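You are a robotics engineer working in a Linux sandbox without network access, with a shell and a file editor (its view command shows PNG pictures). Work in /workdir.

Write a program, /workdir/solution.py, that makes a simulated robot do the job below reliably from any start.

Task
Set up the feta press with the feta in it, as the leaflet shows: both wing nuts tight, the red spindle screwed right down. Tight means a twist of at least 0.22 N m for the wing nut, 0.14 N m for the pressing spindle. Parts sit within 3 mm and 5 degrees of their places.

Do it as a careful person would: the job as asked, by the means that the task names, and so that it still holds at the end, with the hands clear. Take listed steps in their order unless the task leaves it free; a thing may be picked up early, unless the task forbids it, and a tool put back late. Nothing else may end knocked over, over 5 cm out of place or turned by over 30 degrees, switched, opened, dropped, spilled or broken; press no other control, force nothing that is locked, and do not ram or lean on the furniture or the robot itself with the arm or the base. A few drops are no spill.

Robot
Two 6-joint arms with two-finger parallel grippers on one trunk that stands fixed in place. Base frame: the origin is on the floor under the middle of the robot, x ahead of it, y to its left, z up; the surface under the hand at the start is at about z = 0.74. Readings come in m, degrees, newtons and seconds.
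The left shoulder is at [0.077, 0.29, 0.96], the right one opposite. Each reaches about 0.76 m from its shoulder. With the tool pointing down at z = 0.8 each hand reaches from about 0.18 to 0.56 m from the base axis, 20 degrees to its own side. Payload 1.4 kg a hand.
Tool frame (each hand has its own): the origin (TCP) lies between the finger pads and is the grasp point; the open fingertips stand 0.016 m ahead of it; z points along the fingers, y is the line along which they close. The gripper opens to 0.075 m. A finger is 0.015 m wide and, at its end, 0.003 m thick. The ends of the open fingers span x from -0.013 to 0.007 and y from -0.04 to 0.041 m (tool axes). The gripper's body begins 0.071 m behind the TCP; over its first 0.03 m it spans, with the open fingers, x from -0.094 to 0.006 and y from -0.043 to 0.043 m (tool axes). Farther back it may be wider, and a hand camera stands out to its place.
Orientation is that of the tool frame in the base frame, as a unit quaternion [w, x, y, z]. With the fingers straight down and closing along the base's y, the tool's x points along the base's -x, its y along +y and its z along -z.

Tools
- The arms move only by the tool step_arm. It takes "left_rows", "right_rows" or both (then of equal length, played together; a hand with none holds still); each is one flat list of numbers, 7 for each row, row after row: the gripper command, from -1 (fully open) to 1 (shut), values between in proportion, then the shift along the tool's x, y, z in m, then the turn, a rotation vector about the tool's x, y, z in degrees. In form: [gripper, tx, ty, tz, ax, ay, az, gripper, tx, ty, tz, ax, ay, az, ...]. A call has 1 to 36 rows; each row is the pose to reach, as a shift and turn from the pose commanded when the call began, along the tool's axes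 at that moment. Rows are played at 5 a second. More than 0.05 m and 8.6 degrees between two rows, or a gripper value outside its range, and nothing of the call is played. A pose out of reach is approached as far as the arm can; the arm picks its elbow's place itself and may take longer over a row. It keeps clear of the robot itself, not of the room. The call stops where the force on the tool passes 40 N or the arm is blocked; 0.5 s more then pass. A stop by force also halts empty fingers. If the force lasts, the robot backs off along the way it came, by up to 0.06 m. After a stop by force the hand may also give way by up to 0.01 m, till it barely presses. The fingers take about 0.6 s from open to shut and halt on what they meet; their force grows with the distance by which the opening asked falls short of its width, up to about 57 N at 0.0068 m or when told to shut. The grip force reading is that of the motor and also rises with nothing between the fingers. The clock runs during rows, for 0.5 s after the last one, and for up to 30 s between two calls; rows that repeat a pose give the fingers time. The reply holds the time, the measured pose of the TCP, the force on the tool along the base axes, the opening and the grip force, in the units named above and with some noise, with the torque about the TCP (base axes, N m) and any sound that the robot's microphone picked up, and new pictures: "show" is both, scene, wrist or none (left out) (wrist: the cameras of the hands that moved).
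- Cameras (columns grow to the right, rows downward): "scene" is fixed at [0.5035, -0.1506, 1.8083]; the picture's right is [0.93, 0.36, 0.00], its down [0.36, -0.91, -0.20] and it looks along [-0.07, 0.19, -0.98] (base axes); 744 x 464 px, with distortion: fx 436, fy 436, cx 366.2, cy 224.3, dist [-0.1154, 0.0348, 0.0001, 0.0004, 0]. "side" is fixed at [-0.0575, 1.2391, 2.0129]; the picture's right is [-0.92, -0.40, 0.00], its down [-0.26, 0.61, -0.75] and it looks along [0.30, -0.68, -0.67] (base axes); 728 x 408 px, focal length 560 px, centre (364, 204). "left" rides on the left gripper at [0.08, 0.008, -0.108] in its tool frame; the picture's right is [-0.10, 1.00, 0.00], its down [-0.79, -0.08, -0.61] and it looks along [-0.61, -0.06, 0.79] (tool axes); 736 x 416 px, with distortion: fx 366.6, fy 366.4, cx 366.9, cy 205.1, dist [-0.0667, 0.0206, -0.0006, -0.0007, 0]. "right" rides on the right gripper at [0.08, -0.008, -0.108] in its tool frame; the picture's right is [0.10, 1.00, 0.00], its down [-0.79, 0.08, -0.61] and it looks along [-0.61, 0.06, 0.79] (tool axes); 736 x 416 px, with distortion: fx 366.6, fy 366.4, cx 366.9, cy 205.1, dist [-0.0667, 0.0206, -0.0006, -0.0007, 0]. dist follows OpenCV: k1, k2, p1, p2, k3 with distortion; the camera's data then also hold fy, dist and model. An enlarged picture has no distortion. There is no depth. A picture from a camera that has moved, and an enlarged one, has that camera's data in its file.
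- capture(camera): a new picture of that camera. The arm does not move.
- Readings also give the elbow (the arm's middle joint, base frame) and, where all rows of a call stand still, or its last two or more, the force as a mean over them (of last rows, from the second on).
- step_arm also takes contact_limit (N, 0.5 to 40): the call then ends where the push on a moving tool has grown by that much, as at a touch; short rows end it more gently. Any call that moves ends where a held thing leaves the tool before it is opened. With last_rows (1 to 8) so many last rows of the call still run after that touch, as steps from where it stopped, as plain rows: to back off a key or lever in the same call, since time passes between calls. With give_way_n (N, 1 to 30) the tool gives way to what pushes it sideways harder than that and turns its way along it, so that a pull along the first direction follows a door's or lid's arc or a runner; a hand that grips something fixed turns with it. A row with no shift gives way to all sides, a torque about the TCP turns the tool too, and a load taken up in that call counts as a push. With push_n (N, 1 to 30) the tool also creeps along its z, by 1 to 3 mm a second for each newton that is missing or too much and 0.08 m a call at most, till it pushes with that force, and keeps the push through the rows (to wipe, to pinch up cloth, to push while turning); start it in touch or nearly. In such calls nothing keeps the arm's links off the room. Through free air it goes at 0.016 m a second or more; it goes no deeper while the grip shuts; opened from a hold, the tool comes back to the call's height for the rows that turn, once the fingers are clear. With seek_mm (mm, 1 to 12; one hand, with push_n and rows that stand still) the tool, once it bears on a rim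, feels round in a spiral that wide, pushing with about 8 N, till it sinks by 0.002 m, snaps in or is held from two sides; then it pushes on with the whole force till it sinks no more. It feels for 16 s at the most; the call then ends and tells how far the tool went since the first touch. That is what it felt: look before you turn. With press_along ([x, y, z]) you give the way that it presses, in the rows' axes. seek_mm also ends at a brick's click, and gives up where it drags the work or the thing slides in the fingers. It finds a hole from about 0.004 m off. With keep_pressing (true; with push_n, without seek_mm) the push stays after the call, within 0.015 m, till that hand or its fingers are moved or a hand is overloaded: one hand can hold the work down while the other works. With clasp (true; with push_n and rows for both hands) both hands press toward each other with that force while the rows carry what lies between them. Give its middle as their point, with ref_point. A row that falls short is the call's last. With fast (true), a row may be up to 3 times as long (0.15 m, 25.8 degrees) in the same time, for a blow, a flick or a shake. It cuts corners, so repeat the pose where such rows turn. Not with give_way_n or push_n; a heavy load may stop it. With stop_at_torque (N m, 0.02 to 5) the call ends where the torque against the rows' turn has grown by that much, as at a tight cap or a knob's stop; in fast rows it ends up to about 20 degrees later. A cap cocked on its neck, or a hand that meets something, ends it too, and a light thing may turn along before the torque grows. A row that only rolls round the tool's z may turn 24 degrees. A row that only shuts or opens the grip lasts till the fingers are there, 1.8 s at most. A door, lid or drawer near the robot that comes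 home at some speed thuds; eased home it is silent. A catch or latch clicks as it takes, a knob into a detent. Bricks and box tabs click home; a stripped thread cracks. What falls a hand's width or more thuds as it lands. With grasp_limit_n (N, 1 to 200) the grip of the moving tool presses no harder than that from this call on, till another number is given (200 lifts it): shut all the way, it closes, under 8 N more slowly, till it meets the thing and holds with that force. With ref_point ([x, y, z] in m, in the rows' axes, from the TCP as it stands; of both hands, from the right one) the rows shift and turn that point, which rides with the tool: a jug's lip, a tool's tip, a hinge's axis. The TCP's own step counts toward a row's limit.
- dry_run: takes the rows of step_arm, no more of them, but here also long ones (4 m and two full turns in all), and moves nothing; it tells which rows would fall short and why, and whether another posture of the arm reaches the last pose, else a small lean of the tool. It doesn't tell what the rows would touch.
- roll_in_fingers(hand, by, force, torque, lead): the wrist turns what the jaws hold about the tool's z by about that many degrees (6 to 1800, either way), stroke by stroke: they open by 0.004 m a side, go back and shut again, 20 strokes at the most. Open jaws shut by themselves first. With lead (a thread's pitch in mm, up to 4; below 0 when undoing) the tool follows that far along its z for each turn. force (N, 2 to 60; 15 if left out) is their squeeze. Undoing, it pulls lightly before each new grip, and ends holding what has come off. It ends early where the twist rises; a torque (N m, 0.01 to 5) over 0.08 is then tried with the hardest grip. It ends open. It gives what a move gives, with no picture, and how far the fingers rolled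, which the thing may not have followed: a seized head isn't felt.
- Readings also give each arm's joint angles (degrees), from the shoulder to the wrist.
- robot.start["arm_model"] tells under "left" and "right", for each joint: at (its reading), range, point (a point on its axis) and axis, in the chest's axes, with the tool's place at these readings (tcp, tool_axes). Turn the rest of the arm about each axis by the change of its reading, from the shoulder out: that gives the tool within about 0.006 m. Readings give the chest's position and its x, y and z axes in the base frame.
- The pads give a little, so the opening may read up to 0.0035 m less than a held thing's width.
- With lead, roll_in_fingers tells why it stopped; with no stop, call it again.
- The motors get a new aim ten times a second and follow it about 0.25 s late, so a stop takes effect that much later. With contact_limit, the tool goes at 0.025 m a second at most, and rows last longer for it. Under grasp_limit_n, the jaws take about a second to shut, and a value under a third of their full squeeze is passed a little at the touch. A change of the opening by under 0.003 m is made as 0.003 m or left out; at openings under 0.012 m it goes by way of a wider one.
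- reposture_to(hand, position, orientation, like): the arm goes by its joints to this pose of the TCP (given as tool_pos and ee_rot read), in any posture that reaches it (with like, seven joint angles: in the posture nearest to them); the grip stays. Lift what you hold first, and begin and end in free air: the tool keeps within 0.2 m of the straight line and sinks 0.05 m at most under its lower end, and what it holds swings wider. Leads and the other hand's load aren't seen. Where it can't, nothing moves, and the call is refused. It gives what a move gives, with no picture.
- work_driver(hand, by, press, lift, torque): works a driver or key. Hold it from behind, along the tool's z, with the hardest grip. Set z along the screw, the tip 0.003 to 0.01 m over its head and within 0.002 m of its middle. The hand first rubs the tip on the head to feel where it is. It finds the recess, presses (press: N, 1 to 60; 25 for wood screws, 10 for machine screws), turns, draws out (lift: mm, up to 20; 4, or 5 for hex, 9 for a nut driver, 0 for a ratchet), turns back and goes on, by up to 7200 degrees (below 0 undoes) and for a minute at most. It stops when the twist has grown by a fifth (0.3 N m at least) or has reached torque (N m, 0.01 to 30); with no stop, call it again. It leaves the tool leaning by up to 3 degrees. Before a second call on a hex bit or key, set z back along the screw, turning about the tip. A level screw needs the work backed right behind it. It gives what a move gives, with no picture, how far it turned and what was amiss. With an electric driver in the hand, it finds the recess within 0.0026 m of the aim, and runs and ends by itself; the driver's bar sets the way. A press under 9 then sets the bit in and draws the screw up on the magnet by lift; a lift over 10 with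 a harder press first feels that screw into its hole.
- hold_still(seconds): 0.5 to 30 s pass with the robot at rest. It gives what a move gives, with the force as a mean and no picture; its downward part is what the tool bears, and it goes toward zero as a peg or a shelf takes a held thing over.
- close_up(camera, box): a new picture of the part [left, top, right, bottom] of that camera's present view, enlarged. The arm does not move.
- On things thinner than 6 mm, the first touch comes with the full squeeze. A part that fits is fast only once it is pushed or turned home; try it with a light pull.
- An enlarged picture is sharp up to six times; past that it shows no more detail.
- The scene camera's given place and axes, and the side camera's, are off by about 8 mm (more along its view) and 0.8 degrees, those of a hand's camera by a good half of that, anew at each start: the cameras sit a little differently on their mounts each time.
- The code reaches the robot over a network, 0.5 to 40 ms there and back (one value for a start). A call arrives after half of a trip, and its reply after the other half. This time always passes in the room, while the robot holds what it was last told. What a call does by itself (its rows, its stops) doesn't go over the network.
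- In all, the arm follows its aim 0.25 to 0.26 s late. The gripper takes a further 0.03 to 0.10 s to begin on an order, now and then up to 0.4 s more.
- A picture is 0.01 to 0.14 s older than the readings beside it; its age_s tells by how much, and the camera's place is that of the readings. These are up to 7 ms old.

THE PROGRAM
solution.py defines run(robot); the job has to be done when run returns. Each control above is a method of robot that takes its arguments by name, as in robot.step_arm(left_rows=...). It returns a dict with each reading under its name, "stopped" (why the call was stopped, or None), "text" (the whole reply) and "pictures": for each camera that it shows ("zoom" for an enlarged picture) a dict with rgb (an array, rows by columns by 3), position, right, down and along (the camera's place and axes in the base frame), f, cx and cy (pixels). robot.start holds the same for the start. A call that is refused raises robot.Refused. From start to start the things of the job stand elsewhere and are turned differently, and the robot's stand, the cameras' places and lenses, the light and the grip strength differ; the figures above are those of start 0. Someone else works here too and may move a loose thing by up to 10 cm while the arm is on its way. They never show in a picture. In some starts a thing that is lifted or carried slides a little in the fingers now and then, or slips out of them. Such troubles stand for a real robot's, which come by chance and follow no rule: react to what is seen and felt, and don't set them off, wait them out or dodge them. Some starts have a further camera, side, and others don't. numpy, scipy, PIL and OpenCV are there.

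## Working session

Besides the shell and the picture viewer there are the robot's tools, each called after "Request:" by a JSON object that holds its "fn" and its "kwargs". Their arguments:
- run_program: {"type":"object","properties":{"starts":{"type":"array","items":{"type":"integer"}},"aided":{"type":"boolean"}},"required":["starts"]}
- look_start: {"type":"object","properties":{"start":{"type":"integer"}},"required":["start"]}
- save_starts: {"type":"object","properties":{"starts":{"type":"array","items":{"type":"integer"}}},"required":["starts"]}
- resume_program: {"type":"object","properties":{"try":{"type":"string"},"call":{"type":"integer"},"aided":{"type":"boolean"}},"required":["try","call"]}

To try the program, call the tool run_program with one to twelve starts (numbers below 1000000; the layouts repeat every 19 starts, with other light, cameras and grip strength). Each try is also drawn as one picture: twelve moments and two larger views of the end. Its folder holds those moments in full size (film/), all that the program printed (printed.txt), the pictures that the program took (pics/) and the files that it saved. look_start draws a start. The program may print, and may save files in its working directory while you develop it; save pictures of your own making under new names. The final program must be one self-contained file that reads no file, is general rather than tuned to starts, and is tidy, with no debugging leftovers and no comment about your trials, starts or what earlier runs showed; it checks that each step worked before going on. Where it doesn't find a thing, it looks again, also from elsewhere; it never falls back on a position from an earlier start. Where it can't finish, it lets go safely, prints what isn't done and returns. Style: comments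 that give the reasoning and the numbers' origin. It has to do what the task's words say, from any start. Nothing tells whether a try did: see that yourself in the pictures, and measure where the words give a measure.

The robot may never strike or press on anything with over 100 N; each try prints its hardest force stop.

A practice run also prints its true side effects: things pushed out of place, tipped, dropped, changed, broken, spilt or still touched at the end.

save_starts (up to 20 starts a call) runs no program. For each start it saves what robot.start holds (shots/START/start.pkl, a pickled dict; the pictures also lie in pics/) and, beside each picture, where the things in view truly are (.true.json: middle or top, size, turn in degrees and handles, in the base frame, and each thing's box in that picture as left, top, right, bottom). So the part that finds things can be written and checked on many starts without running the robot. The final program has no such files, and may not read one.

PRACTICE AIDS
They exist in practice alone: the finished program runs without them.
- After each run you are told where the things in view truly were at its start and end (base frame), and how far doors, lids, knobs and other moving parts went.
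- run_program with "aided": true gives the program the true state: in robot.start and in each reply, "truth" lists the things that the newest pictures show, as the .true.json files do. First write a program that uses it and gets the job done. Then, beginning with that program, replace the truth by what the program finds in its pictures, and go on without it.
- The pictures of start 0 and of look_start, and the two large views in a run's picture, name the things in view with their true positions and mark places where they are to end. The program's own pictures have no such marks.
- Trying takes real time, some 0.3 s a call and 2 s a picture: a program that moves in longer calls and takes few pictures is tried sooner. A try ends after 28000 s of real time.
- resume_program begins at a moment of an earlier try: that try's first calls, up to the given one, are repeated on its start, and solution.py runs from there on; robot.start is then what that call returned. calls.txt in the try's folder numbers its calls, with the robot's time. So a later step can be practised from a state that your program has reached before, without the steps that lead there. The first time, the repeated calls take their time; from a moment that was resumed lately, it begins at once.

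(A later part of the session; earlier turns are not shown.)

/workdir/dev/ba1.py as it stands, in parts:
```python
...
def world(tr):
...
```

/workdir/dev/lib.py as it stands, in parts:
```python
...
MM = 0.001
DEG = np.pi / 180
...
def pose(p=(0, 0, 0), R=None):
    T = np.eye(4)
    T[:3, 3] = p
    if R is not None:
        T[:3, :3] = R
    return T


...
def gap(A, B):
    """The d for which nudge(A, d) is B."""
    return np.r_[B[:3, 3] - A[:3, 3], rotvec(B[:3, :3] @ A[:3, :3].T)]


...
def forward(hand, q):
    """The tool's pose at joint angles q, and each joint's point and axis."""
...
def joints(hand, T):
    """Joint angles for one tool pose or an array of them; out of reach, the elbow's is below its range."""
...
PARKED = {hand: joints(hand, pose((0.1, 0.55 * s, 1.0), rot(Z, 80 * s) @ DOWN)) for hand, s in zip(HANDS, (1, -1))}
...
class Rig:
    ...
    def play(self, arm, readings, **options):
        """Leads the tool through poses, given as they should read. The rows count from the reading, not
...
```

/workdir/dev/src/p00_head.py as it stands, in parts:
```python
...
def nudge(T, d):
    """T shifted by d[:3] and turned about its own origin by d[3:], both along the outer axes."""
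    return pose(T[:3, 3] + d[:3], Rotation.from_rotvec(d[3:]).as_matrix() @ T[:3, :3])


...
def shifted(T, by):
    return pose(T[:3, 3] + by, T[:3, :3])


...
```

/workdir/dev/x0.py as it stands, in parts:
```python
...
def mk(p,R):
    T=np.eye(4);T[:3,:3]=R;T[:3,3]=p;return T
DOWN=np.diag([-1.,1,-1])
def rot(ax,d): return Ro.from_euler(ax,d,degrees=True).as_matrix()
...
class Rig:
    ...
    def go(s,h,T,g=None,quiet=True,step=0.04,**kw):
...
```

View /workdir/pics/m.png

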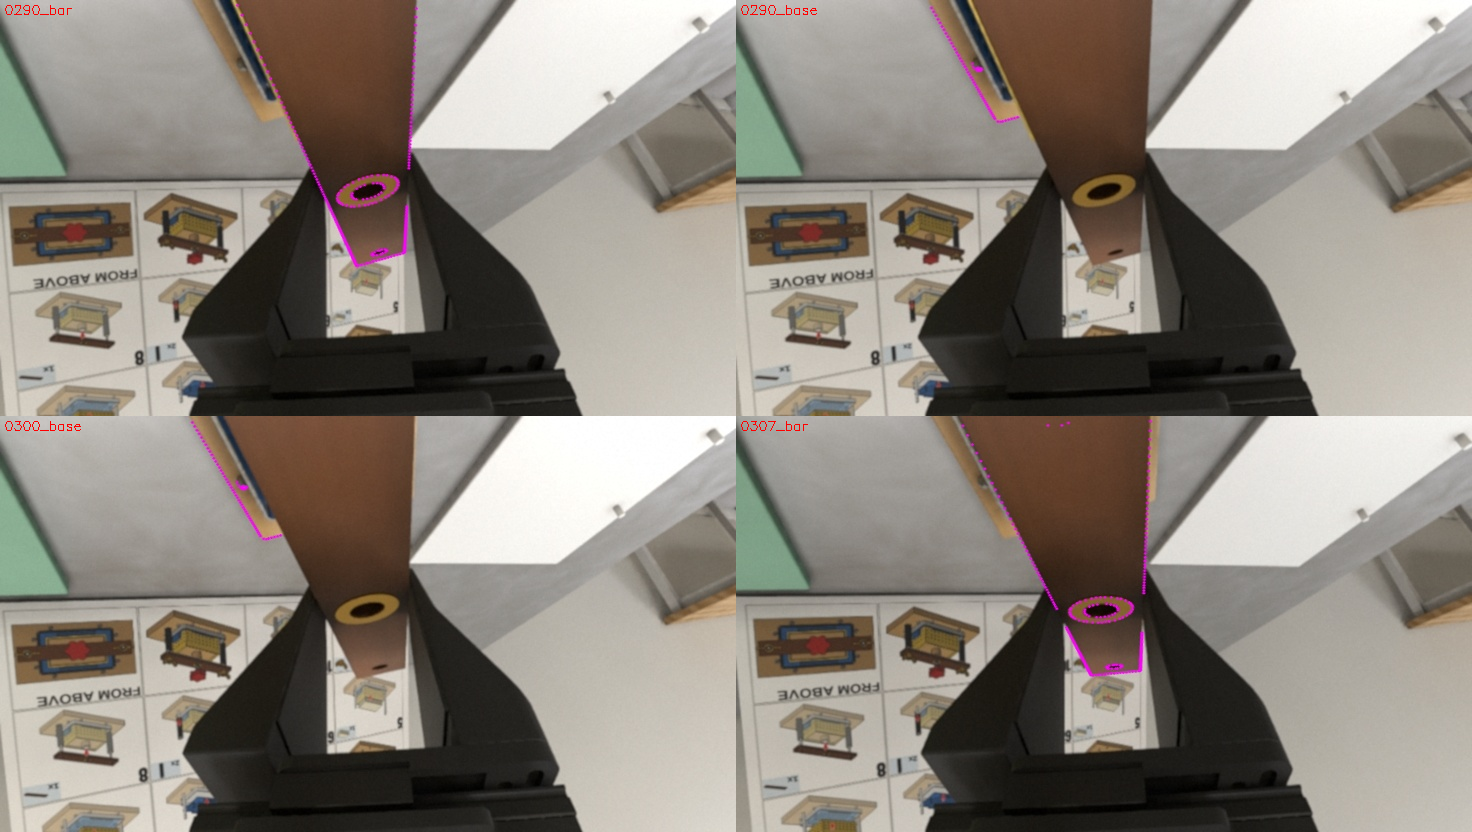

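```bash
cd /workdir/dev; cat > mv0.py <<'E'
from lib import *
import pickle,sys
np.set_printoptions(suppress=True,linewidth=220,precision=2)
def load(run):
    f=open(f'../runs/{run}/moves.pkl','rb'); out=[]
    while True:
        try: out.append(pickle.load(f))
        except EOFError: return out
def rd(r,h):
    w,x,y,z=r[h+'_ee_rot']; return pose(r[h+'_tool_pos'],Rotation.from_quat([x,y,z,w]).as_matrix())
if __name__=='__main__':
  cmd=None
  for n,c,a,b,r in load(sys.argv[1])[:int(sys.argv[2])]:
    h='left'; rows=np.reshape(a[h+'_rows'],(-1,7)); D=pose(rows[-1,1:4],Rotation.from_rotvec(rows[-1,4:],degrees=True).as_matrix())
    if cmd is None: cmd=b[h]
    new=cmd@D; R=rd(r,h)
    print(n,len(rows),'want',joints(h,b[h]@D)-joints(h,b[h]),'got-want',joints(h,R)-joints(h,b[h]@D),'miss mm',gap(b[h]@D,R)[:3]/MM,'read-cmd',gap(new,R)[:3]/MM,'S' if r['stopped'] else '')
    cmd=new
E
python3 mv0.py 009_start8 48 | sed -e 's/  */ /g' -e 's/\[ /[/g'
```

```text
200 16 want [51.31 29.62 -54.83 24.52 0.36 60.34] got-want [0.03 -0.91 0.85 -0.66 0.02 -0.49] miss mm [-0.25 0.35 3.74] read-cmd [-0.25 0.35 3.74] 
203 3 want [-0.11 0.42 10.83 -10.39 0.06 3.07] got-want [-0.01 0.54 -0.71 0.57 -0.03 0.35] miss mm [0.33 -0.12 -1.34] read-cmd [0.6 0.6 2.4] 
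206 2 want [0.05 -0.7 1.96 -1.73 0.05 1.47] got-want [0.06 0.55 -0.63 0.6 -0.31 -0.14] miss mm [-0.42 -0.67 -1.98] read-cmd [0.2 -0.06 0.42] 
207 2 want [-0.06 -0.55 0.65 -0.61 0.31 0.14] got-want [0.03 -0.5 1.01 -0.71 -0.31 0.07] miss mm [-0.3 -0.98 -0.55] read-cmd [-0.11 -1.03 -0.13] 
208 2 want [-0.03 0.5 -1. 0.7 0.31 -0.07] got-want [-0.11 -0.45 0.35 -0.43 0.15 0.09] miss mm [1.21 0.21 2.37] read-cmd [1.09 -0.81 2.23] 
209 2 want [0.11 0.45 -0.34 0.42 -0.15 -0.09] got-want [-0.01 0.13 -0.17 0.24 0.16 0.12] miss mm [-0.48 0.11 -0.21] read-cmd [0.63 -0.71 2. ] 
210 2 want [0.02 0.69 3.26 -4.15 -0.16 -0.11] got-want [0. 0.02 -0.28 0.46 0.16 0.13] miss mm [-0.65 0.09 1.08] read-cmd [0.14 -0.65 3.09] 
211 2 want [0. -0.03 0.3 -0.48 -0.16 -0.12] got-want [-0. 0.04 0.54 -0.45 -0.06 0.12] miss mm [-0.52 -0.63 -2.76] read-cmd [-0.37 -1.29 0.33] 
212 2 want [0. -0.04 -0.54 0.45 0.06 -0.12] got-want [-0.05 0.08 -0.42 0.14 0.05 -0.28] miss mm [1.09 0.46 1.26] read-cmd [0.71 -0.82 1.59] 
213 2 want [0.05 -0.08 0.43 -0.14 -0.05 0.28] got-want [-0.03 0.02 0.5 -0.25 0.01 -0.16] miss mm [-1.2 -1.04 -2.42] read-cmd [-0.49 -1.86 -0.83] 
214 2 want [0.03 -0.02 -0.5 0.25 -0.01 0.17] got-want [0.03 -0.01 -0.07 -0.04 -0.1 0.05] miss mm [0.51 0.25 0.4 ] read-cmd [0.02 -1.6 -0.44] 
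215 1 want [0. 0. 0. 0. 0. 0.] got-want [-0.02 0.13 -0.66 0.67 0.07 -0.02] miss mm [0.1 0.1 1.8] read-cmd [0.12 -1.5 1.36] 
216 2 want [0. -0.94 -4.22 5.17 0. -0. ] got-want [0.08 -0.33 1.11 -1.04 -0.04 0.07] miss mm [-0.4 0.37 -2.17] read-cmd [-0.3 -1.04 -0.81] 
219 23 want [-48.25 -51.51 44.53 8.1 -0.72 -196.61] got-want [0.2 -0.11 -0.02 -0.03 -0.08 0.52] miss mm [0.1 0.75 0.64] read-cmd [-0.24 -0.29 -0.21] 
222 2 want [-0.23 -0.24 5.71 -5.34 0.13 -0.77] got-want [0.11 -0.24 -0.01 0.44 -0. -0.24] miss mm [-1.39 0.86 1.09] read-cmd [-1.45 0.49 0.88] 
223 2 want [-0.11 0.24 0.02 -0.46 -0. 0.24] got-want [-0.04 0.02 0.06 -0.2 0.03 -0.07] miss mm [0.57 -0.25 -0.36] read-cmd [-0.88 0.24 0.53] 
226 2 want [0.24 0.21 1.82 -1.89 -0.3 0.17] got-want [-0.29 -0.28 0.11 0.02 0.3 -0.22] miss mm [-0.77 -0.3 0.45] read-cmd [-1.59 -0.09 0.98] 
227 2 want [0.29 0.28 -0.11 -0.03 -0.3 0.22] got-want [0.02 -0.03 0.1 0.01 0.04 -0.06] miss mm [-0.38 0.29 -0.34] read-cmd [-1.97 0.21 0.65] 
228 2 want [-0.02 0.03 -0.1 -0.01 -0.04 0.06] got-want [-0.12 0.25 -0.08 -0. 0.11 -0.11] miss mm [0.32 -0.31 -0.84] read-cmd [-1.65 -0.1 -0.19] 
229 2 want [0.12 -0.25 0.08 0. -0.11 0.11] got-want [0.04 0.34 -0.24 0.14 0.02 -0.04] miss mm [0.62 0.09 -0.43] read-cmd [-1.04 -0.01 -0.62] 
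230 4 want [-0.04 7.66 19.12 -27.08 -0.02 0.04] got-want [-0.44 -0.38 -0.12 0.21 -0.01 -0.28] miss mm [-0.07 -2.11 2.06] read-cmd [-0.87 -1.35 1.43] 
231 1 want [0. 0. 0. 0. 0. 0.] got-want [0.05 0.29 0.01 -0.14 -0.02 0.05] miss mm [0. 0.2 -1.3] read-cmd [-0.87 -1.15 0.13] 
232 2 want [0.1 -4.15 -5.58 9.77 0. 0.1 ] got-want [0.16 -0.1 0.66 -0.58 0. -0.09] miss mm [-0.88 0.99 -2.24] read-cmd [-1.91 -0.4 -2.11] 
235 24 want [63.43 31.68 -49.72 18.08 -14.14 179.12] got-want [-0.2 0.97 -2.11 1.63 0.12 -0.01] miss mm [2.07 0.68 2.43] read-cmd [-2.18 0.32 3.07] 
238 3 want [-0.63 0.96 10.01 -11.53 0.08 -0.05] got-want [-0.16 -0.02 0.45 -0.77 -0.29 0.16] miss mm [2.23 -0.6 -1.74] read-cmd [-0.09 -0.23 1.32] 
239 2 want [0.17 0.04 -0.43 0.75 0.32 -0.16] got-want [-0.02 0.05 0.17 -0.41 -0.13 -0.08] miss mm [0.86 0.16 -1.09] read-cmd [0.77 -0.06 0.22] 
242 2 want [-0.05 0.78 -0.6 1.41 0.11 5.54] got-want [0.08 -0.09 -0.14 0.1 -0.08 -0.38] miss mm [-0.17 0.38 1.21] read-cmd [0.63 0.32 1.43] 
243 2 want [-0.08 0.09 0.15 -0.12 0.09 0.38] got-want [-0.04 -0.08 0.13 0.03 -0.01 0.15] miss mm [-0.13 -0.62 0.01] read-cmd [0.51 -0.29 1.45] 
244 2 want [-0.64 1.2 2.59 -4.05 -0.01 -0.85] got-want [-0.05 0.05 -0.24 0.18 0.03 0.38] miss mm [0.75 0.4 0.68] read-cmd [1.46 0.15 2.15] 
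245 2 want [0.05 -0.04 0.25 -0.19 -0.02 -0.39] got-want [0.02 0.31 -0.13 0.22 -0.02 -0.11] miss mm [-0.72 -0.6 -1.62] read-cmd [0.75 -0.44 0.52] 
246 2 want [-0.02 -0.31 0.14 -0.22 0.02 0.11] got-want [0.03 0.12 0.07 0.21 -0.02 -0.1 ] miss mm [-1.21 -1.1 -1.09] read-cmd [-0.47 -1.54 -0.56] 
247 2 want [-0.03 -0.11 -0.07 -0.21 0.02 0.1 ] got-want [-0.04 -0.28 0.56 -0.59 0.09 -0.05] miss mm [-0.11 -0.1 -0.38] read-cmd [-0.58 -1.63 -0.95] 
248 1 want [0. 0. 0. 0. 0. 0.] got-want [0.04 -0.02 -0.14 0.04 0.03 -0.08] miss mm [0.1 0.7 0.7] read-cmd [-0.48 -0.93 -0.25] 
249 2 want [-0. -1.72 -3.28 5.01 0. -0. ] got-want [0.06 0.37 -0.01 -0.14 -0.07 -0.01] miss mm [-0.13 0.17 -2.57] read-cmd [-0.73 -0.73 -2.82] 
252 18 want [-52.11 -10.49 -13.28 11.46 24.91 -142.41] got-want [-0.15 0.06 -0.54 0.14 -0.18 0.64] miss mm [0.87 -1.34 2.05] read-cmd [0.73 -1.11 1.27] 
255 2 want [0.16 -0.73 6.97 -5.76 0.25 -1.05] got-want [-0.19 0.12 0.08 0.45 0.17 -0.38] miss mm [-2.1 -0.86 -1.29] read-cmd [-1.17 -2.11 -0.04] 
256 2 want [0.19 -0.12 -0.08 -0.45 -0.17 0.38] got-want [-0.02 -0.1 0.27 -0.3 0.14 -0.41] miss mm [0.4 0.04 -0.49] read-cmd [-0.76 -2.08 -0.54] 
259 2 want [-0.04 0.46 1.24 -1.03 0.59 -0.49] got-want [0.04 -0.1 -0.41 0.19 -0.12 0.51] miss mm [0.61 0.16 2.52] read-cmd [-0.15 -1.94 1.98] 
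260 2 want [-0.04 0.09 0.42 -0.2 0.11 -0.51] got-want [0.07 -0.09 0.36 -0.08 -0.15 -0.13] miss mm [-1.09 0.08 -1.08] read-cmd [-1.23 -1.87 0.9 ] 
261 2 want [-0.07 0.08 -0.35 0.07 0.14 0.13] got-want [-0.02 -0.11 -0.02 0.02 0.01 -0.07] miss mm [0.01 -0.11 0.83] read-cmd [-1.21 -1.98 1.73] 
262 2 want [0.02 0.11 0.02 -0.02 -0.02 0.07] got-want [-0.03 -0.06 -0.03 0.03 0.12 -0.08] miss mm [0.01 0.09 0.53] read-cmd [-1.2 -1.9 2.25] 
263 4 want [0.03 4.69 19.39 -24.05 -0.12 0.08] got-want [0.14 -0.09 0.03 0.07 -0.05 -0.14] miss mm [-0.2 0.81 0.44] read-cmd [-0.89 -1.63 2.69] 
264 1 want [0. 0. 0. 0. 0. 0.] got-want [0.1 -0.03 0.31 -0.19 -0.05 -0.06] miss mm [-0.9 0.6 -1.1] read-cmd [-1.79 -1.03 1.59] 
265 2 want [-1.1 -4.06 -3.04 7.35 0.18 -1.11] got-want [0.16 0.17 0.14 -0.61 0.15 0.67] miss mm [1.37 1.75 -1.65] read-cmd [-0.51 0.96 -0.03] 
268 31 want [-26.87 31.36 -41.95 -5.85 -31.44 105.32] got-want [-0.1 0.98 -2.13 1.68 0.53 -0.43] miss mm [0.53 0.11 0.09] read-cmd [-1.09 0.59 1.4 ] 
270 3 want [-0.65 4.12 3.38 -7.91 -0.52 -0.46] got-want [0.18 -0.87 1.24 -1.01 -0.08 0.41] miss mm [1.57 1.16 3.02] read-cmd [0.47 2.13 4.34] 
271 2 want [-0.18 0.82 -1.17 0.96 0.14 -0.41] got-want [-0.16 -0.43 0.91 -0.95 0.01 0.31] miss mm [-0.25 -1.64 0.42] read-cmd [0.25 0.5 4.74] 
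272 2 want [0.16 0.42 -0.91 0.95 -0.01 -0.31] got-want [-0.05 0.82 -1.6 0.9 -0.13 -0.09] miss mm [0.94 -1.76 -0.18] read-cmd [1.2 -1.26 4.56] 
```

```bash
cd /workdir; cat > solution.py <<'E'
import sys; sys.path.insert(0,'/workdir/dev')
from dv import *
import x0
def run(robot):
    R=x0.Rig(robot); h='left'; out=open('out.txt','w')
    def row(tag,r):
        M=x0.pose(r,h); print(tag,'%.2f'%r['time_s'],np.round(gap(R.cmd[h],M)[:3]/MM,1),np.round(joints(h,M)-joints(h,R.cmd[h]),2).tolist(),file=out)
    def watch(tag,r,n=8):
        row(tag,r)
        for i in range(n): row('   ',robot.hold_still(seconds=0.5))
    R.go('right',x0.mk([0.1,-0.55,1.0],rot(Z,-80)@DOWN))
    P=pose([0.40,0.25,0.97],rot(Z,20)@DOWN@rot(Y,10))
    watch('far',R.go(h,P),14)
    watch('down20',R.go(h,shifted(P,-0.02*Z)))
    watch('x2',R.go(h,shifted(P,-0.02*Z+0.002*X)))
    watch('y1',R.go(h,shifted(P,-0.02*Z+0.002*X+0.001*Y)))
    watch('down20cl',R.go(h,shifted(P,-0.04*Z),contact_limit=4))
    watch('up40',R.go(h,P))
    watch('slow',R.go(h,shifted(P,-0.02*Z),step=0.001))
    r=robot.dry_run(left_rows=[-1,0,0,0,0,0,0]); print(r.keys(),r['text'][:300],file=out)
E
```

```text
(no output)
```

Request:
{"fn": "run_program", "kwargs": {"starts": [8,15], "aided": true}}

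```text
start 8: the program ran to its end; ended at 80 s after 71 calls; force stops 0; side effects: none; picture: runs/010_start8/film.png
truly, at the start (base frame, m): press base middle [0.385, 0.229, 0.807], turned -154.0 degrees; drip tray middle [0.508, 0.477, 0.761], turned -90.0 degrees; drain plate middle [0.386, 0.478, 0.766], turned -90.0 degrees; cheese mould middle [0.27, 0.422, 0.779], turned -105.0 degrees; feta block middle [0.45, 0.04, 0.772], turned 146.0 degrees; pressing plate middle [0.329, 0.044, 0.767], turned 105.0 degrees; cross bar middle [0.551, -0.053, 0.769], turned -92.0 degrees; spacer tube middle [0.347, 0.608, 0.795], turned -90.0 degrees; spacer tube middle [0.447, 0.608, 0.795], turned -90.0 degrees; wing nut middle [0.371, -0.045, 0.76], turned 23.0 degrees; wing nut middle [0.334, -0.145, 0.76], turned -159.0 degrees; pressing spindle middle [0.482, -0.148, 0.773], turned 96.0 degrees; red lead middle [0.556, -0.31, 0.743]; blue lead middle [0.556, -0.46, 0.743]; white prep board middle [0.397, 0.513, 0.753], turned -90.0 degrees; green prep board middle [0.431, -0.049, 0.757], turned -92.0 degrees
truly, at the end (base frame, m): press base middle [0.385, 0.229, 0.807], turned -154.0 degrees; drip tray middle [0.508, 0.477, 0.761], turned -90.0 degrees; drain plate middle [0.386, 0.478, 0.766], turned -90.0 degrees; cheese mould middle [0.27, 0.422, 0.779], turned -105.0 degrees; feta block middle [0.45, 0.04, 0.772], turned 146.0 degrees; pressing plate middle [0.329, 0.044, 0.767], turned 105.0 degrees; cross bar middle [0.551, -0.053, 0.769], turned -92.0 degrees; spacer tube middle [0.347, 0.608, 0.795], turned -90.0 degrees; spacer tube middle [0.447, 0.608, 0.795], turned -90.0 degrees; wing nut middle [0.371, -0.045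, 0.76], turned 23.0 degrees; wing nut middle [0.334, -0.145, 0.76], turned -159.0 degrees; pressing spindle middle [0.482, -0.148, 0.773], turned 96.0 degrees; white prep board middle [0.397, 0.513, 0.753], turned -90.0 degrees; feta press leaflet middle [0.726, 0.214, 0.873], turned -93.0 degrees; green prep board middle [0.431, -0.049, 0.757], turned -92.0 degrees

start 15: the program ran to its end; ended at 79 s after 71 calls; force stops 0; side effects: none; picture: runs/010_start15/film.png
truly, at the start (base frame, m): press base middle [0.392, 0.158, 0.807], turned 164.0 degrees; drip tray middle [0.562, 0.464, 0.761], turned -87.0 degrees; drain plate middle [0.437, 0.381, 0.766], turned -101.0 degrees; cheese mould middle [0.3, 0.508, 0.779], turned -78.0 degrees; feta block middle [0.443, -0.06, 0.772], turned -90.0 degrees; pressing plate middle [0.305, -0.006, 0.767], turned -149.0 degrees; cross bar middle [0.528, -0.11, 0.769], turned -90.0 degrees; spacer tube middle [0.361, 0.53, 0.795], turned -85.0 degrees; spacer tube middle [0.461, 0.539, 0.795], turned -85.0 degrees; wing nut middle [0.368, -0.179, 0.763], turned -90.0 degrees; wing nut middle [0.277, -0.147, 0.76], turned -134.0 degrees; pressing spindle middle [0.448, -0.18, 0.783], turned -90.0 degrees; green prep board middle [0.408, -0.109, 0.757], turned -90.0 degrees; white prep board middle [0.419, 0.44, 0.753], turned -85.0 degrees; feta press leaflet middle [0.734, 0.228, 0.873], turned -88.0 degrees
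truly, at the end (base frame, m): press base middle [0.392, 0.158, 0.807], turned 164.0 degrees; drip tray middle [0.562, 0.464, 0.761], turned -87.0 degrees; drain plate middle [0.437, 0.381, 0.766], turned -101.0 degrees; cheese mould middle [0.3, 0.508, 0.779], turned -78.0 degrees; feta block middle [0.443, -0.06, 0.772], turned -90.0 degrees; pressing plate middle [0.305, -0.006, 0.767], turned -149.0 degrees; cross bar middle [0.528, -0.11, 0.769], turned -90.0 degrees; spacer tube middle [0.361, 0.53, 0.795], turned -85.0 degrees; spacer tube middle [0.461, 0.539, 0.795], turned -85.0 degrees; wing nut middle [0.368, -0.179, 0.763], turned -90.0 degrees; wing nut middle [0.277, -0.147, 0.76], turned -134.0 degrees; pressing spindle middle [0.448, -0.18, 0.783], turned -90.0 degrees; white prep board middle [0.419, 0.44, 0.753], turned -85.0 degrees; feta press leaflet middle [0.734, 0.228, 0.873], turned -88.0 degrees; green prep board middle [0.408, -0.109, 0.757], turned -90.0 degrees
```

```bash
cd /workdir/runs; cat 010_start8/out.txt | sed 's/  */ /g' | cut -c1-400; cat 010_start15/out.txt | sed 's/  */ /g' | cut -c1-40 | head -42 | paste - - -
```

```text
far 4.10 [-8.9 2.6 -1.3] [-0.26, -3.15, 4.91, -2.61, 0.72, 2.11]
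 5.10 [-7.7 2.7 -1.2] [-0.25, -2.95, 4.54, -2.55, 0.75, 2.12]
 6.10 [-7.7 2.7 -1.1] [-0.19, -2.99, 4.58, -2.58, 0.64, 2.07]
 7.20 [-7.6 2.7 -1.1] [-0.19, -2.97, 4.54, -2.56, 0.64, 2.07]
 8.20 [-7.6 2.7 -1.1] [-0.19, -2.97, 4.54, -2.56, 0.64, 2.07]
 9.20 [-7.6 2.7 -1.1] [-0.19, -2.97, 4.54, -2.56, 0.64, 2.07]
 10.20 [-7.6 2.6 -1.1] [-0.2, -2.97, 4.54, -2.56, 0.63, 2.06]
 11.30 [-7.5 2.6 -1.1] [-0.2, -2.94, 4.5, -2.55, 0.63, 2.06]
 12.30 [-7.5 2.6 -1.1] [-0.2, -2.94, 4.5, -2.55, 0.63, 2.06]
 13.30 [-7.5 2.6 -1.1] [-0.2, -2.94, 4.5, -2.55, 0.63, 2.06]
 14.40 [-7.5 2.6 -1.1] [-0.2, -2.94, 4.5, -2.55, 0.63, 2.06]
 15.40 [-7.5 2.6 -1.1] [-0.2, -2.94, 4.5, -2.55, 0.63, 2.06]
 16.40 [-7.5 2.6 -1.1] [-0.2, -2.94, 4.5, -2.55, 0.63, 2.06]
 17.40 [-7.4 2.6 -1.1] [-0.2, -2.91, 4.46, -2.53, 0.63, 2.06]
 18.50 [-7.4 2.6 -1.1] [-0.2, -2.91, 4.46, -2.53, 0.63, 2.06]
down20 19.80 [-8.8 2.2 -0.3] [-0.33, -2.72, 4.07, -1.96, 0.77, 1.93]
 20.80 [-8.8 2.2 -0.4] [-0.33, -2.72, 4.09, -1.98, 0.77, 1.93]
 21.90 [-8.8 2.2 -0.4] [-0.33, -2.72, 4.09, -1.98, 0.77, 1.93]
 22.90 [-8.9 2.2 -0.4] [-0.33, -2.75, 4.13, -1.99, 0.77, 1.93]
 23.90 [-8.9 2.2 -0.4] [-0.33, -2.75, 4.13, -1.99, 0.77, 1.93]
 24.90 [-8.9 2.2 -0.5] [-0.33, -2.75, 4.15, -2.02, 0.77, 1.93]
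 26.00 [-8.9 2.2 -0.5] [-0.33, -2.75, 4.15, -2.02, 0.77, 1.93]
 27.00 [-8.9 2.2 -0.5] [-0.33, -2.75, 4.15, -2.02, 0.77, 1.93]
 28.00 [-8.9 2.2 -0.5] [-0.33, -2.75, 4.15, -2.02, 0.77, 1.93]
x2 29.40 [-9.1 1.8 -0.8] [-0.35, -2.96, 4.53, -2.33, 0.67, 1.91]
 30.40 [-9.1 1.8 -0.8] [-0.35, -2.96, 4.53, -2.33, 0.67, 1.91]
 31.40 [-9.1 1.8 -0.8] [-0.35, -2.96, 4.53, -2.33, 0.67, 1.91]
 32.40 [-9. 1.8 -0.8] [-0.35, -2.93, 4.49, -2.31, 0.68, 1.91]
 33.50 [-9. 1.8 -0.8] [-0.35, -2.93, 4.49, -2.31, 0.68, 1.91]
 34.50 [-9. 1.8 -0.8] [-0.35, -2.93, 4.49, -2.31, 0.68, 1.91]
 35.50 [-9. 1.8 -0.8] [-0.35, -2.93, 4.49, -2.31, 0.68, 1.91]
 36.50 [-9. 1.8 -0.9] [-0.35, -2.93, 4.52, -2.34, 0.68, 1.91]
 37.60 [-9. 1.8 -0.9] [-0.35, -2.93, 4.52, -2.34, 0.68, 1.91]
y1 38.90 [-8.9 1.6 -0.9] [-0.36, -2.92, 4.49, -2.33, 0.66, 1.79]
 39.90 [-8.9 1.6 -0.9] [-0.36, -2.92, 4.49, -2.33, 0.66, 1.79]
 41.00 [-8.9 1.6 -0.9] [-0.36, -2.92, 4.49, -2.33, 0.66, 1.79]
 42.00 [-8.9 1.6 -0.9] [-0.36, -2.92, 4.49, -2.33, 0.66, 1.79]
 43.00 [-9. 1.6 -0.9] [-0.36, -2.94, 4.53, -2.35, 0.66, 1.79]
 44.00 [-9. 1.6 -0.9] [-0.36, -2.94, 4.53, -2.35, 0.66, 1.79]
 45.10 [-9. 1.6 -0.9] [-0.36, -2.94, 4.53, -2.35, 0.66, 1.79]
 46.10 [-9. 1.6 -0.9] [-0.36, -2.94, 4.53, -2.35, 0.66, 1.79]
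 47.10 [-9. 1.6 -0.9] [-0.36, -2.94, 4.53, -2.35, 0.66, 1.79]
down20cl 48.90 [-10.2 1.7 -2. ] [-0.36, -2.82, 4.66, -2.35, 0.71, 1.55]
 49.90 [-10.3 1.7 -2. ] [-0.36, -2.85, 4.7, -2.36, 0.71, 1.55]
 50.90 [-10.3 1.7 -2. ] [-0.36, -2.85, 4.7, -2.36, 0.71, 1.55]
 52.00 [-10.3 1.7 -2. ] [-0.36, -2.85, 4.7, -2.36, 0.71, 1.55]
 53.00 [-10.3 1.7 -2. ] [-0.36, -2.85, 4.7, -2.36, 0.71, 1.55]
 54.00 [-10.3 1.7 -1.9] [-0.36, -2.85, 4.68, -2.34, 0.71, 1.55]
 55.00 [-10.4 1.7 -1.9] [-0.36, -2.87, 4.72, -2.35, 0.71, 1.55]
 56.10 [-10.4 1.7 -1.9] [-0.36, -2.87, 4.72, -2.35, 0.71, 1.55]
 57.10 [-10.4 1.7 -1.9] [-0.36, -2.87, 4.72, -2.35, 0.71, 1.55]
up40 58.40 [-8.9 2.4 -3.7] [-0.25, -3.1, 5.41, -3.04, 0.77, 1.55]
 59.40 [-8.9 2.4 -3.6] [-0.25, -3.1, 5.39, -3.02, 0.77, 1.55]
 60.50 [-8.8 2.4 -3.6] [-0.25, -3.08, 5.35, -3.0, 0.77, 1.55]
 61.50 [-8.8 2.4 -3.5] [-0.22, -3.22, 5.51, -3.16, 0.69, 1.59]
 62.50 [-8.8 2.4 -3.5] [-0.22, -3.22, 5.51, -3.16, 0.69, 1.59]
 63.60 [-8.8 2.4 -3.4] [-0.22, -3.22, 5.48, -3.14, 0.69, 1.59]
 64.60 [-8.8 2.4 -3.4] [-0.22, -3.22, 5.48, -3.14, 0.69, 1.59]
 65.60 [-8.7 2.4 -3.4] [-0.22, -3.19, 5.44, -3.12, 0.69, 1.59]
 66.60 [-8.7 2.4 -3.3] [-0.22, -3.19, 5.42, -3.1, 0.69, 1.59]
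slow 71.60 [-8.7 0.8 0. ] [-0.46, -2.97, 4.31, -2.22, 0.66, 1.46]
 72.60 [-8.7 0.8 -0.1] [-0.46, -2.97, 4.33, -2.24, 0.66, 1.46]
 73.60 [-8.7 0.8 -0.1] [-0.51, -2.94, 4.29, -2.2, 0.77, 1.41]
 74.70 [-8.8 0.8 -0.2] [-0.51, -2.97, 4.35, -2.24, 0.77, 1.41]
 75.70 [-8.8 0.8 -0.2] [-0.51, -2.97, 4.35, -2.24, 0.77, 1.41]
 76.70 [-8.8 0.8 -0.2] [-0.51, -2.97, 4.35, -2.24, 0.77, 1.41]
 77.70 [-8.8 0.8 -0.2] [-0.51, -2.97, 4.35, -2.24, 0.77, 1.41]
 78.80 [-8.8 0.7 -0.3] [-0.52, -2.97, 4.37, -2.26, 0.76, 1.39]
 79.80 [-8.8 0.7 -0.3] [-0.52, -2.97, 4.37, -2.26, 0.76, 1.39]
dict_keys(['stopped', 'text', 'every row is in reach', 'truth', 'pictures']) every row is in reach
far 4.80 [-6.4 -2.5 -1.5] [-1.12, -3.06,	 5.80 [-5.1 -2.7 -2.2] [-0.95, -2.6, 4.1	 6.80 [-5.1 -2.7 -2.2] [-0.95, -2.6, 4.1
 7.80 [-5.1 -2.7 -2.2] [-0.95, -2.6, 4.1	 8.80 [-5.1 -2.8 -2.2] [-0.96, -2.6, 4.1	 9.90 [-5.1 -2.8 -2.2] [-0.96, -2.6, 4.1
 10.90 [-5.1 -2.8 -2.2] [-0.96, -2.6, 4.	 11.90 [-5.1 -2.7 -2.2] [-0.95, -2.6, 4.	 12.90 [-5.1 -2.7 -2.2] [-0.95, -2.6, 4.
 13.90 [-5.1 -2.7 -2.2] [-0.95, -2.6, 4.	 14.90 [-5.1 -2.7 -2.3] [-0.95, -2.6, 4.	 15.90 [-5.1 -2.7 -2.3] [-0.95, -2.6, 4.
 16.90 [-5.1 -2.8 -2.3] [-0.96, -2.6, 4.	 17.90 [-5.1 -2.8 -2.3] [-0.96, -2.6, 4.	 18.90 [-5.1 -2.8 -2.3] [-0.96, -2.6, 4.
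down20 20.20 [-6.6 -2.4 -2. ] [-0.87, -2	 21.20 [-6.6 -2.4 -2.1] [-0.87, -2.39, 3	 22.20 [-6.6 -2.4 -2.1] [-0.87, -2.39, 3
 23.20 [-6.7 -2.4 -2.1] [-0.87, -2.42, 3	 24.20 [-6.7 -2.4 -2.1] [-0.87, -2.42, 3	 25.20 [-6.7 -2.4 -2.1] [-0.87, -2.42, 3
 26.20 [-6.7 -2.4 -2.1] [-0.87, -2.42, 3	 27.20 [-6.7 -2.4 -2.1] [-0.87, -2.42, 3	 28.20 [-6.8 -2.4 -2.2] [-0.87, -2.44, 4
x2 29.50 [-6.7 -2.9 -1.8] [-0.95, -2.67,	 30.50 [-6.7 -2.9 -1.8] [-0.95, -2.67, 4	 31.50 [-6.6 -2.9 -1.8] [-0.95, -2.64, 4
 32.50 [-6.6 -2.9 -1.8] [-0.95, -2.64, 4	 33.50 [-6.6 -2.9 -1.8] [-0.95, -2.64, 4	 34.50 [-6.5 -2.9 -1.8] [-0.95, -2.62, 4
 35.50 [-6.5 -2.9 -1.8] [-0.96, -2.73, 4	 36.50 [-6.5 -2.9 -1.8] [-0.96, -2.73, 4	 37.50 [-6.5 -2.9 -1.8] [-0.96, -2.73, 4
y1 38.90 [-6.6 -3.3 -1.8] [-1.0, -2.77, 	 39.90 [-6.5 -3.3 -1.8] [-1.0, -2.74, 4.	 40.90 [-6.5 -3.3 -1.8] [-1.0, -2.74, 4.
 41.90 [-6.5 -3.3 -1.8] [-1.0, -2.74, 4.	 42.90 [-6.5 -3.3 -1.8] [-1.0, -2.74, 4.	 43.90 [-6.5 -3.3 -1.8] [-1.0, -2.74, 4.
 44.90 [-6.5 -3.3 -1.8] [-1.0, -2.74, 4.	 45.90 [-6.5 -3.2 -1.8] [-0.99, -2.74, 4	 46.90 [-6.4 -3.2 -1.9] [-0.99, -2.72, 4
```

```bash
cd /workdir; cat > solution.py <<'E'
import sys; sys.path.insert(0,'/workdir/dev')
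from dv import *
def run(robot):
    R=Rig(robot); a=R.world.arms['left']; rng=np.random.default_rng(1)
    R.play(R.world.arms['right'],[forward('right',PARKED['right'])[0]])
    for q in([-20,48,58,64,5,30],[-20,12,105,55,-10,-40]):
        T=forward('left',np.array(q,float))[0]; R.play(a,[shifted(a.read,0.01*Z),T]+[T]*4)
        for rep in(1,2,4,8):
            for i in range(9):
                d=np.r_[rng.normal(size=3)*MM*(1.2 if i%3 else 6),rng.normal(size=3)*DEG*(0.25 if i%3 else 1)]
                R.play(a,[nudge(a.read,d)]*rep)
                if i%3==2: R.play(a,[a.read]*4)
E
```

```text
(no output)
```

Request:
{"fn": "run_program", "kwargs": {"starts": [15], "aided": true}}

```text
start 15: the program ran to its end; ended at 132 s after 99 calls; force stops 0; side effects: none; picture: runs/011_start15/film.png
truly, at the start (base frame, m): press base middle [0.392, 0.158, 0.807], turned 164.0 degrees; drip tray middle [0.562, 0.464, 0.761], turned -87.0 degrees; drain plate middle [0.437, 0.381, 0.766], turned -101.0 degrees; cheese mould middle [0.3, 0.508, 0.779], turned -78.0 degrees; feta block middle [0.443, -0.06, 0.772], turned -90.0 degrees; pressing plate middle [0.305, -0.006, 0.767], turned -149.0 degrees; cross bar middle [0.528, -0.11, 0.769], turned -90.0 degrees; spacer tube middle [0.361, 0.53, 0.795], turned -85.0 degrees; spacer tube middle [0.461, 0.539, 0.795], turned -85.0 degrees; wing nut middle [0.368, -0.179, 0.763], turned -90.0 degrees; wing nut middle [0.277, -0.147, 0.76], turned -134.0 degrees; pressing spindle middle [0.448, -0.18, 0.783], turned -90.0 degrees; green prep board middle [0.408, -0.109, 0.757], turned -90.0 degrees; white prep board middle [0.419, 0.44, 0.753], turned -85.0 degrees; feta press leaflet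 middle [0.734, 0.228, 0.873], turned -88.0 degrees
truly, at the end (base frame, m): press base middle [0.379, 0.146, 0.807], turned 156.0 degrees; drip tray middle [0.562, 0.464, 0.761], turned -87.0 degrees; drain plate middle [0.437, 0.381, 0.766], turned -101.0 degrees; cheese mould middle [0.3, 0.508, 0.779], turned -78.0 degrees; feta block middle [0.443, -0.06, 0.772], turned -90.0 degrees; pressing plate middle [0.305, -0.006, 0.767], turned -149.0 degrees; cross bar middle [0.528, -0.11, 0.769], turned -90.0 degrees; spacer tube middle [0.361, 0.53, 0.795], turned -85.0 degrees; spacer tube middle [0.461, 0.539, 0.795], turned -85.0 degrees; wing nut middle [0.368, -0.179, 0.763], turned -90.0 degrees; wing nut middle [0.277, -0.147, 0.76], turned -134.0 degrees; pressing spindle middle [0.448, -0.18, 0.783], turned -90.0 degrees; green prep board middle [0.408, -0.109, 0.757], turned -90.0 degrees; white prep board middle [0.419, 0.44, 0.753], turned -85.0 degrees; feta press leaflet middle [0.734, 0.228, 0.873], turned -88.0 degrees
```

```bash
cd /workdir/dev; cat > mv1.py <<'E'
from mv0 import *
h='left'; cmd=None
for n,c,a,b,r in load('011_start15')[1:]:
    rows=np.reshape(a[h+'_rows'],(-1,7)); D=pose(rows[-1,1:4],Rotation.from_rotvec(rows[-1,4:],degrees=True).as_matrix())
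    R=rd(r,h); w=gap(b[h],b[h]@D); big=np.linalg.norm(w[:3])>0.05
    cmd=R if big else cmd@D
    print(n,len(rows),'want',(w[:3]/MM).round(1),'miss',(gap(b[h]@D,R)[:3]/MM).round(1),'r-c',(gap(cmd,R)[:3]/MM).round(1),(joints(h,R)-joints(h,cmd)).round(1))
E
python3 mv1.py | sed -e 's/  */ /g' -e 's/\[ /[/g' -e 's/ \]/]/g' | head -75
```

```text
2 12 want [183.1 -42.8 -80.4] miss [-2.5 -0.2 0.9] r-c [0. 0. 0.] [0. 0. 0. 0. 0. 0.]
3 1 want [2.1 4.9 2.] miss [2.7 -0.4 -0.3] r-c [2.7 -0.4 -0.3] [-0.1 0.6 -0.9 0.1 0.4 -0.]
4 1 want [-0.6 0.7 0.4] miss [-0.7 0.5 -1.6] r-c [2.1 0.1 -1.9] [-0. 0.7 -0.8 0.2 0.3 0.1]
5 1 want [-0.9 -0.2 -0.6] miss [0.9 0.3 0.5] r-c [3. 0.4 -1.4] [0. 1. -1.5 0.6 0.3 0.1]
6 4 want [0. 0. 0.] miss [0. 0. 0.] r-c [3. 0.4 -1.4] [0. 1. -1.5 0.6 0.3 0.1]
7 1 want [-4.7 -1.5 0.] miss [0.3 0.5 0.7] r-c [3.2 0.9 -0.8] [0. 0.4 -0.5 -0.3 0.5 0.6]
8 1 want [-3.3 -2.3 -0.2] miss [-1.3 0.7 -2.] r-c [1.9 1.6 -2.8] [-0. 0.8 -0.8 0.3 0.6 0.6]
9 1 want [2.5 -1.3 -0.5] miss [1.7 -1.5 2.8] r-c [3.5 0.1 -0.1] [0.1 0.4 -0.7 -0.1 0.2 0.5]
10 4 want [0. 0. 0.] miss [-0.1 -0.2 0.] r-c [3.4 -0.1 -0.1] [0. 0.4 -0.7 -0.1 0.2 0.5]
11 1 want [-3.1 -9.9 1.] miss [-1.6 0.8 -2.8] r-c [1.7 0.7 -2.9] [-0. 0.8 -0.7 0.2 0.4 0.6]
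12 1 want [-0.1 -1.1 -0.1] miss [0.2 0.6 0.1] r-c [1.9 1.4 -2.8] [0.1 0.6 -0.4 -0. 0.3 0.6]
13 1 want [0.7 1.1 0.4] miss [0.2 -0.6 0.3] r-c [2.1 0.8 -2.5] [0. 0.5 -0.3 -0.2 0.4 0.4]
14 4 want [0. 0. 0.] miss [0. 0. 0.1] r-c [2.1 0.8 -2.4] [0. 0.5 -0.3 -0.2 0.4 0.4]
15 2 want [5.3 -6.4 5.5] miss [0.8 -0.7 1.8] r-c [2.9 0.1 -0.6] [0.1 0.4 -0.5 -0.2 -0. 0.7]
16 2 want [0.1 0.3 -1.2] miss [-0.5 0.3 0.3] r-c [2.4 0.3 -0.4] [0. 0.5 -0.7 0.1 0.3 0.4]
17 2 want [0.3 0.9 -2.] miss [0.1 0.6 0.3] r-c [2.6 0.9 -0.1] [0.1 0.4 -0.6 0. 0.2 0.3]
18 4 want [0. 0. 0.] miss [0.1 0. 0.] r-c [2.7 0.9 -0.1] [0.1 0.4 -0.7 0.1 0.2 0.3]
19 2 want [-4.9 4.5 1.5] miss [-1. -1.5 -3.3] r-c [1.6 -0.6 -3.4] [-0. 0.4 -0. -0.5 0. 0.2]
20 2 want [-0.1 -0.5 0.9] miss [-0.7 0.2 -0.5] r-c [0.9 -0.3 -3.9] [0. 0.4 0.2 -0.5 -0.1 0.2]
21 2 want [1.1 0.8 -0.8] miss [-0.7 0.1 1.2] r-c [0.3 -0.3 -2.8] [-0. 0.1 0.5 -0.6 -0. 0.3]
22 4 want [0. 0. 0.] miss [0. 0. 0.1] r-c [0.3 -0.3 -2.7] [-0. 0. 0.5 -0.6 -0. 0.3]
23 2 want [5.3 1.5 -0.6] miss [2.4 0.9 3.5] r-c [2.7 0.6 0.8] [0. 0.3 -0.7 0. 0.4 0.1]
24 2 want [-0.2 0. -1.7] miss [-1.8 -0.2 -2.1] r-c [0.9 0.3 -1.3] [-0. 0.3 -0.3 0. 0.2 0.3]
25 2 want [-0.2 0.8 1.5] miss [-0.6 -0. -1.4] r-c [0.3 0.3 -2.6] [-0. 0.6 -0.4 0.2 0.2 0.1]
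26 4 want [0. 0. 0.] miss [-0.1 0. -0.2] r-c [0.2 0.3 -2.8] [-0.1 0.5 -0.3 0.1 0.2 0.1]
27 4 want [10.5 -0.7 -4.1] miss [2.2 -1.4 3.4] r-c [2.3 -1.1 0.5] [-0.1 0.7 -1.3 0.5 0. 0.5]
28 4 want [0. 0. -0.9] miss [-1.2 1.1 -3.1] r-c [1.1 -0. -2.6] [0. 0.4 -0.1 -0.2 -0.1 0.6]
29 4 want [1.8 -1.8 -3.] miss [1. -0.5 2.9] r-c [2. -0.5 0.2] [-0. 0. -0. -0.4 0.1 0.4]
30 4 want [0. 0. 0.] miss [0. 0. 0.] r-c [2. -0.5 0.2] [-0. 0. -0. -0.4 0.1 0.4]
31 4 want [-7.5 3.5 -5.] miss [-0.6 0.7 -2.7] r-c [1.5 0.2 -2.5] [-0.1 0.9 -1. 0.5 0.3 0.6]
32 4 want [-0.5 0.3 -0.2] miss [-0.6 0.9 0.4] r-c [0.9 1.1 -2.1] [0. 0.6 -0.6 0.3 0.3 0.4]
33 4 want [0. -1.3 -1.3] miss [-0.3 0.1 1.1] r-c [0.6 1.2 -1.] [0.1 0.3 -0.2 0.1 0.2 0.5]
34 4 want [0. 0. 0.] miss [0. 0. 0.] r-c [0.6 1.2 -1.] [0.1 0.3 -0.2 0.1 0.2 0.5]
35 4 want [3.1 -2.5 -1.4] miss [2.2 -0.7 0.5] r-c [2.8 0.6 -0.5] [0.1 0.4 -0.5 -0.1 0.1 0.2]
36 4 want [1. -0.7 -1.3] miss [-0.8 0.5 -0.2] r-c [2. 1.1 -0.7] [0.1 0.4 -0.6 0.1 0.1 0.6]
37 4 want [-1.4 0.2 -2.6] miss [0.9 0.2 -0.2] r-c [2.9 1.3 -1.] [0.1 0.4 -0.4 -0.2 0.3 0.5]
38 4 want [0. 0. 0.] miss [0.1 0. 0.1] r-c [3. 1.3 -0.9] [0.2 0.4 -0.5 -0.1 0.2 0.6]
39 8 want [-3.8 1.4 4.2] miss [0.5 -0.2 0.9] r-c [3.5 1.1 0.] [0.1 0.2 -0.4 -0.3 0.2 0.8]
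40 8 want [-0.7 -0.2 -0.1] miss [0.8 0.2 0.1] r-c [4.3 1.3 0.1] [0.2 0.5 -0.8 -0.1 0.2 0.9]
41 8 want [-2. 1. -0.7] miss [-2.5 0.6 -2.9] r-c [1.8 1.9 -2.8] [0.1 0.7 -0.6 0.1 0.5 0.7]
42 4 want [0. 0. 0.] miss [0. 0. 0.1] r-c [1.8 1.9 -2.7] [0.1 0.7 -0.6 0.2 0.5 0.7]
43 8 want [3. 1. -5.6] miss [0.6 -2.1 1.5] r-c [2.4 -0.1 -1.2] [0.1 0.5 -0.7 -0. 0. 0.3]
44 8 want [-0.9 0.1 -1.9] miss [-0.4 -0.2 0.6] r-c [2.1 -0.3 -0.7] [0. 0.8 -1.4 0.6 -0. 0.6]
45 8 want [1.2 -3.3 0.1] miss [0.7 0.5 0.2] r-c [2.8 0.1 -0.4] [-0. 0.5 -0.8 0.1 0.4 0.5]
46 4 want [0. 0. 0.] miss [0. -0.1 0.] r-c [2.8 0. -0.4] [-0.1 0.5 -0.9 0.1 0.4 0.5]
47 8 want [3.3 -6.4 11.] miss [0.1 -0.7 -0.9] r-c [2.8 -0.8 -1.3] [-0. 0.1 0.2 -0.8 0.1 0.7]
48 8 want [-0.8 -0. -1.5] miss [-1.7 0.6 -2.1] r-c [1.1 -0.2 -3.4] [0. 0.3 0.2 -0.5 -0.1 0.7]
49 8 want [0.6 -0.8 -0.3] miss [1.8 -0.5 2.3] r-c [2.9 -0.7 -1.1] [0. 0.4 -0.5 -0.3 0. 0.5]
50 4 want [0. 0. 0.] miss [0.1 -0.1 0.] r-c [3. -0.8 -1.1] [0. 0.5 -0.6 -0.3 0. 0.5]
51 16 want [-182.2 -16.9 47.9] miss [-1.8 2.3 -0.4] r-c [0. 0. 0.] [0. 0. 0. 0. 0. 0.]
52 1 want [-2.6 -1.2 -2.] miss [0.8 -1. 0.3] r-c [0.8 -1. 0.3] [0. 0.1 -0.1 -0.1 -0.2 -0.3]
53 1 want [-0.4 -0.2 -0.8] miss [-0.8 -0.4 0.3] r-c [0. -1.4 0.6] [-0.2 0.1 -0.2 0.2 0.1 -0.7]
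54 1 want [-1.4 -0.9 0.4] miss [-0.3 -0.2 -0.9] r-c [-0.3 -1.6 -0.3] [-0.2 0.1 -0.1 0. 0.1 -0.9]
55 4 want [0. 0. 0.] miss [0. 0. 0.] r-c [-0.3 -1.6 -0.3] [-0.2 0.1 -0.1 0. 0.1 -0.9]
56 1 want [2.5 1.6 -8.5] miss [0.5 0. 1.7] r-c [0.1 -1.5 1.3] [-0.1 -0.1 -0.1 0.1 -0.1 -0.9]
57 1 want [0.1 -0.2 0.2] miss [0.1 0.6 -1.1] r-c [0.2 -0.9 0.2] [-0.3 -0.2 0.2 -0.2 0.5 -1.]
58 1 want [-1.8 0.7 -0.4] miss [1. -0.6 0.1] r-c [1.2 -1.6 0.3] [-0.3 0.1 -0.2 -0.1 0.4 -1.]
59 4 want [0. 0. 0.] miss [-0.1 0. 0.] r-c [1.1 -1.6 0.3] [-0.3 0.1 -0.3 -0. 0.5 -1.]
60 1 want [1.5 -4.5 4.1] miss [-1.6 0.7 -0.6] r-c [-0.4 -0.9 -0.3] [-0.3 -0. 0. -0. 0.3 -0.6]
61 1 want [0.5 -0.3 -1.] miss [1. 0.2 0.6] r-c [0.6 -0.7 0.4] [0. 0. -0.1 0. -0. -0.7]
62 1 want [0. -1.6 0.] miss [1. -0.7 0.1] r-c [1.6 -1.4 0.4] [-0.1 0.1 -0.2 -0.2 0.1 -0.6]
63 4 want [0. 0. 0.] miss [0.2 -0.1 0.1] r-c [1.8 -1.5 0.5] [-0.1 0. -0.1 -0.3 0. -0.6]
64 2 want [-3.8 2. -14.7] miss [-1.2 -0.9 1.8] r-c [0.6 -2.5 2.3] [-0.4 -0.2 -0.3 0.1 0.2 -0.8]
65 2 want [1. -0. -2.1] miss [0.1 0.3 -0.8] r-c [0.7 -2.1 1.6] [-0.3 -0.2 -0.1 -0.1 0.1 -0.9]
66 2 want [-0.3 0.6 -1.1] miss [-0.3 0.4 -0.] r-c [0.4 -1.7 1.6] [-0.2 -0.3 -0. -0. 0.2 -1.1]
67 4 want [0. 0. 0.] miss [-0.1 0. -0.1] r-c [0.3 -1.7 1.5] [-0.2 -0.3 -0. -0.1 0.2 -1.1]
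68 2 want [-8.4 -1.4 -5.3] miss [-0.1 0.7 -0.8] r-c [0.2 -1.2 0.6] [-0. 0.3 -0.4 0.4 -0.3 -0.4]
69 2 want [0.2 0.3 -0.9] miss [-0.1 -0.8 0.8] r-c [0.1 -2. 1.4] [-0.1 -0.2 -0. -0.1 -0.3 -0.6]
70 2 want [-0.7 -0.2 -0.6] miss [0.9 -0. 0.1] r-c [1. -2. 1.5] [-0.1 -0.1 -0.2 -0.1 -0.2 -0.5]
71 4 want [0. 0. 0.] miss [0. 0. 0.1] r-c [1. -2. 1.6] [-0.1 -0.1 -0.2 -0.1 -0.2 -0.5]
72 2 want [8.6 0. 1.9] miss [0.3 -0.9 -0.6] r-c [1.3 -2.9 1.] [-0.2 -0. -0.2 -0.3 -0.3 -0.4]
73 2 want [-0.8 -1. -0.4] miss [-0.5 0.2 -0.7] r-c [0.7 -2.7 0.4] [-0.4 0.2 -0.3 0. 0.2 -0.8]
74 2 want [-2. 1.7 -0.1] miss [-0.2 0.8 0.1] r-c [0.5 -1.9 0.4] [-0.2 0.3 -0.4 0.3 -0. -0.8]
75 4 want [0. 0. 0.] miss [0. 0. 0.] r-c [0.5 -1.9 0.4] [-0.2 0.3 -0.4 0.3 -0. -0.8]
76 4 want [-1.3 -6.3 -5.5] miss [-0.2 -0.2 1.3] r-c [0.4 -2.2 1.8] [-0.2 0.2 -0.7 0.6 -0.2 -0.5]
```

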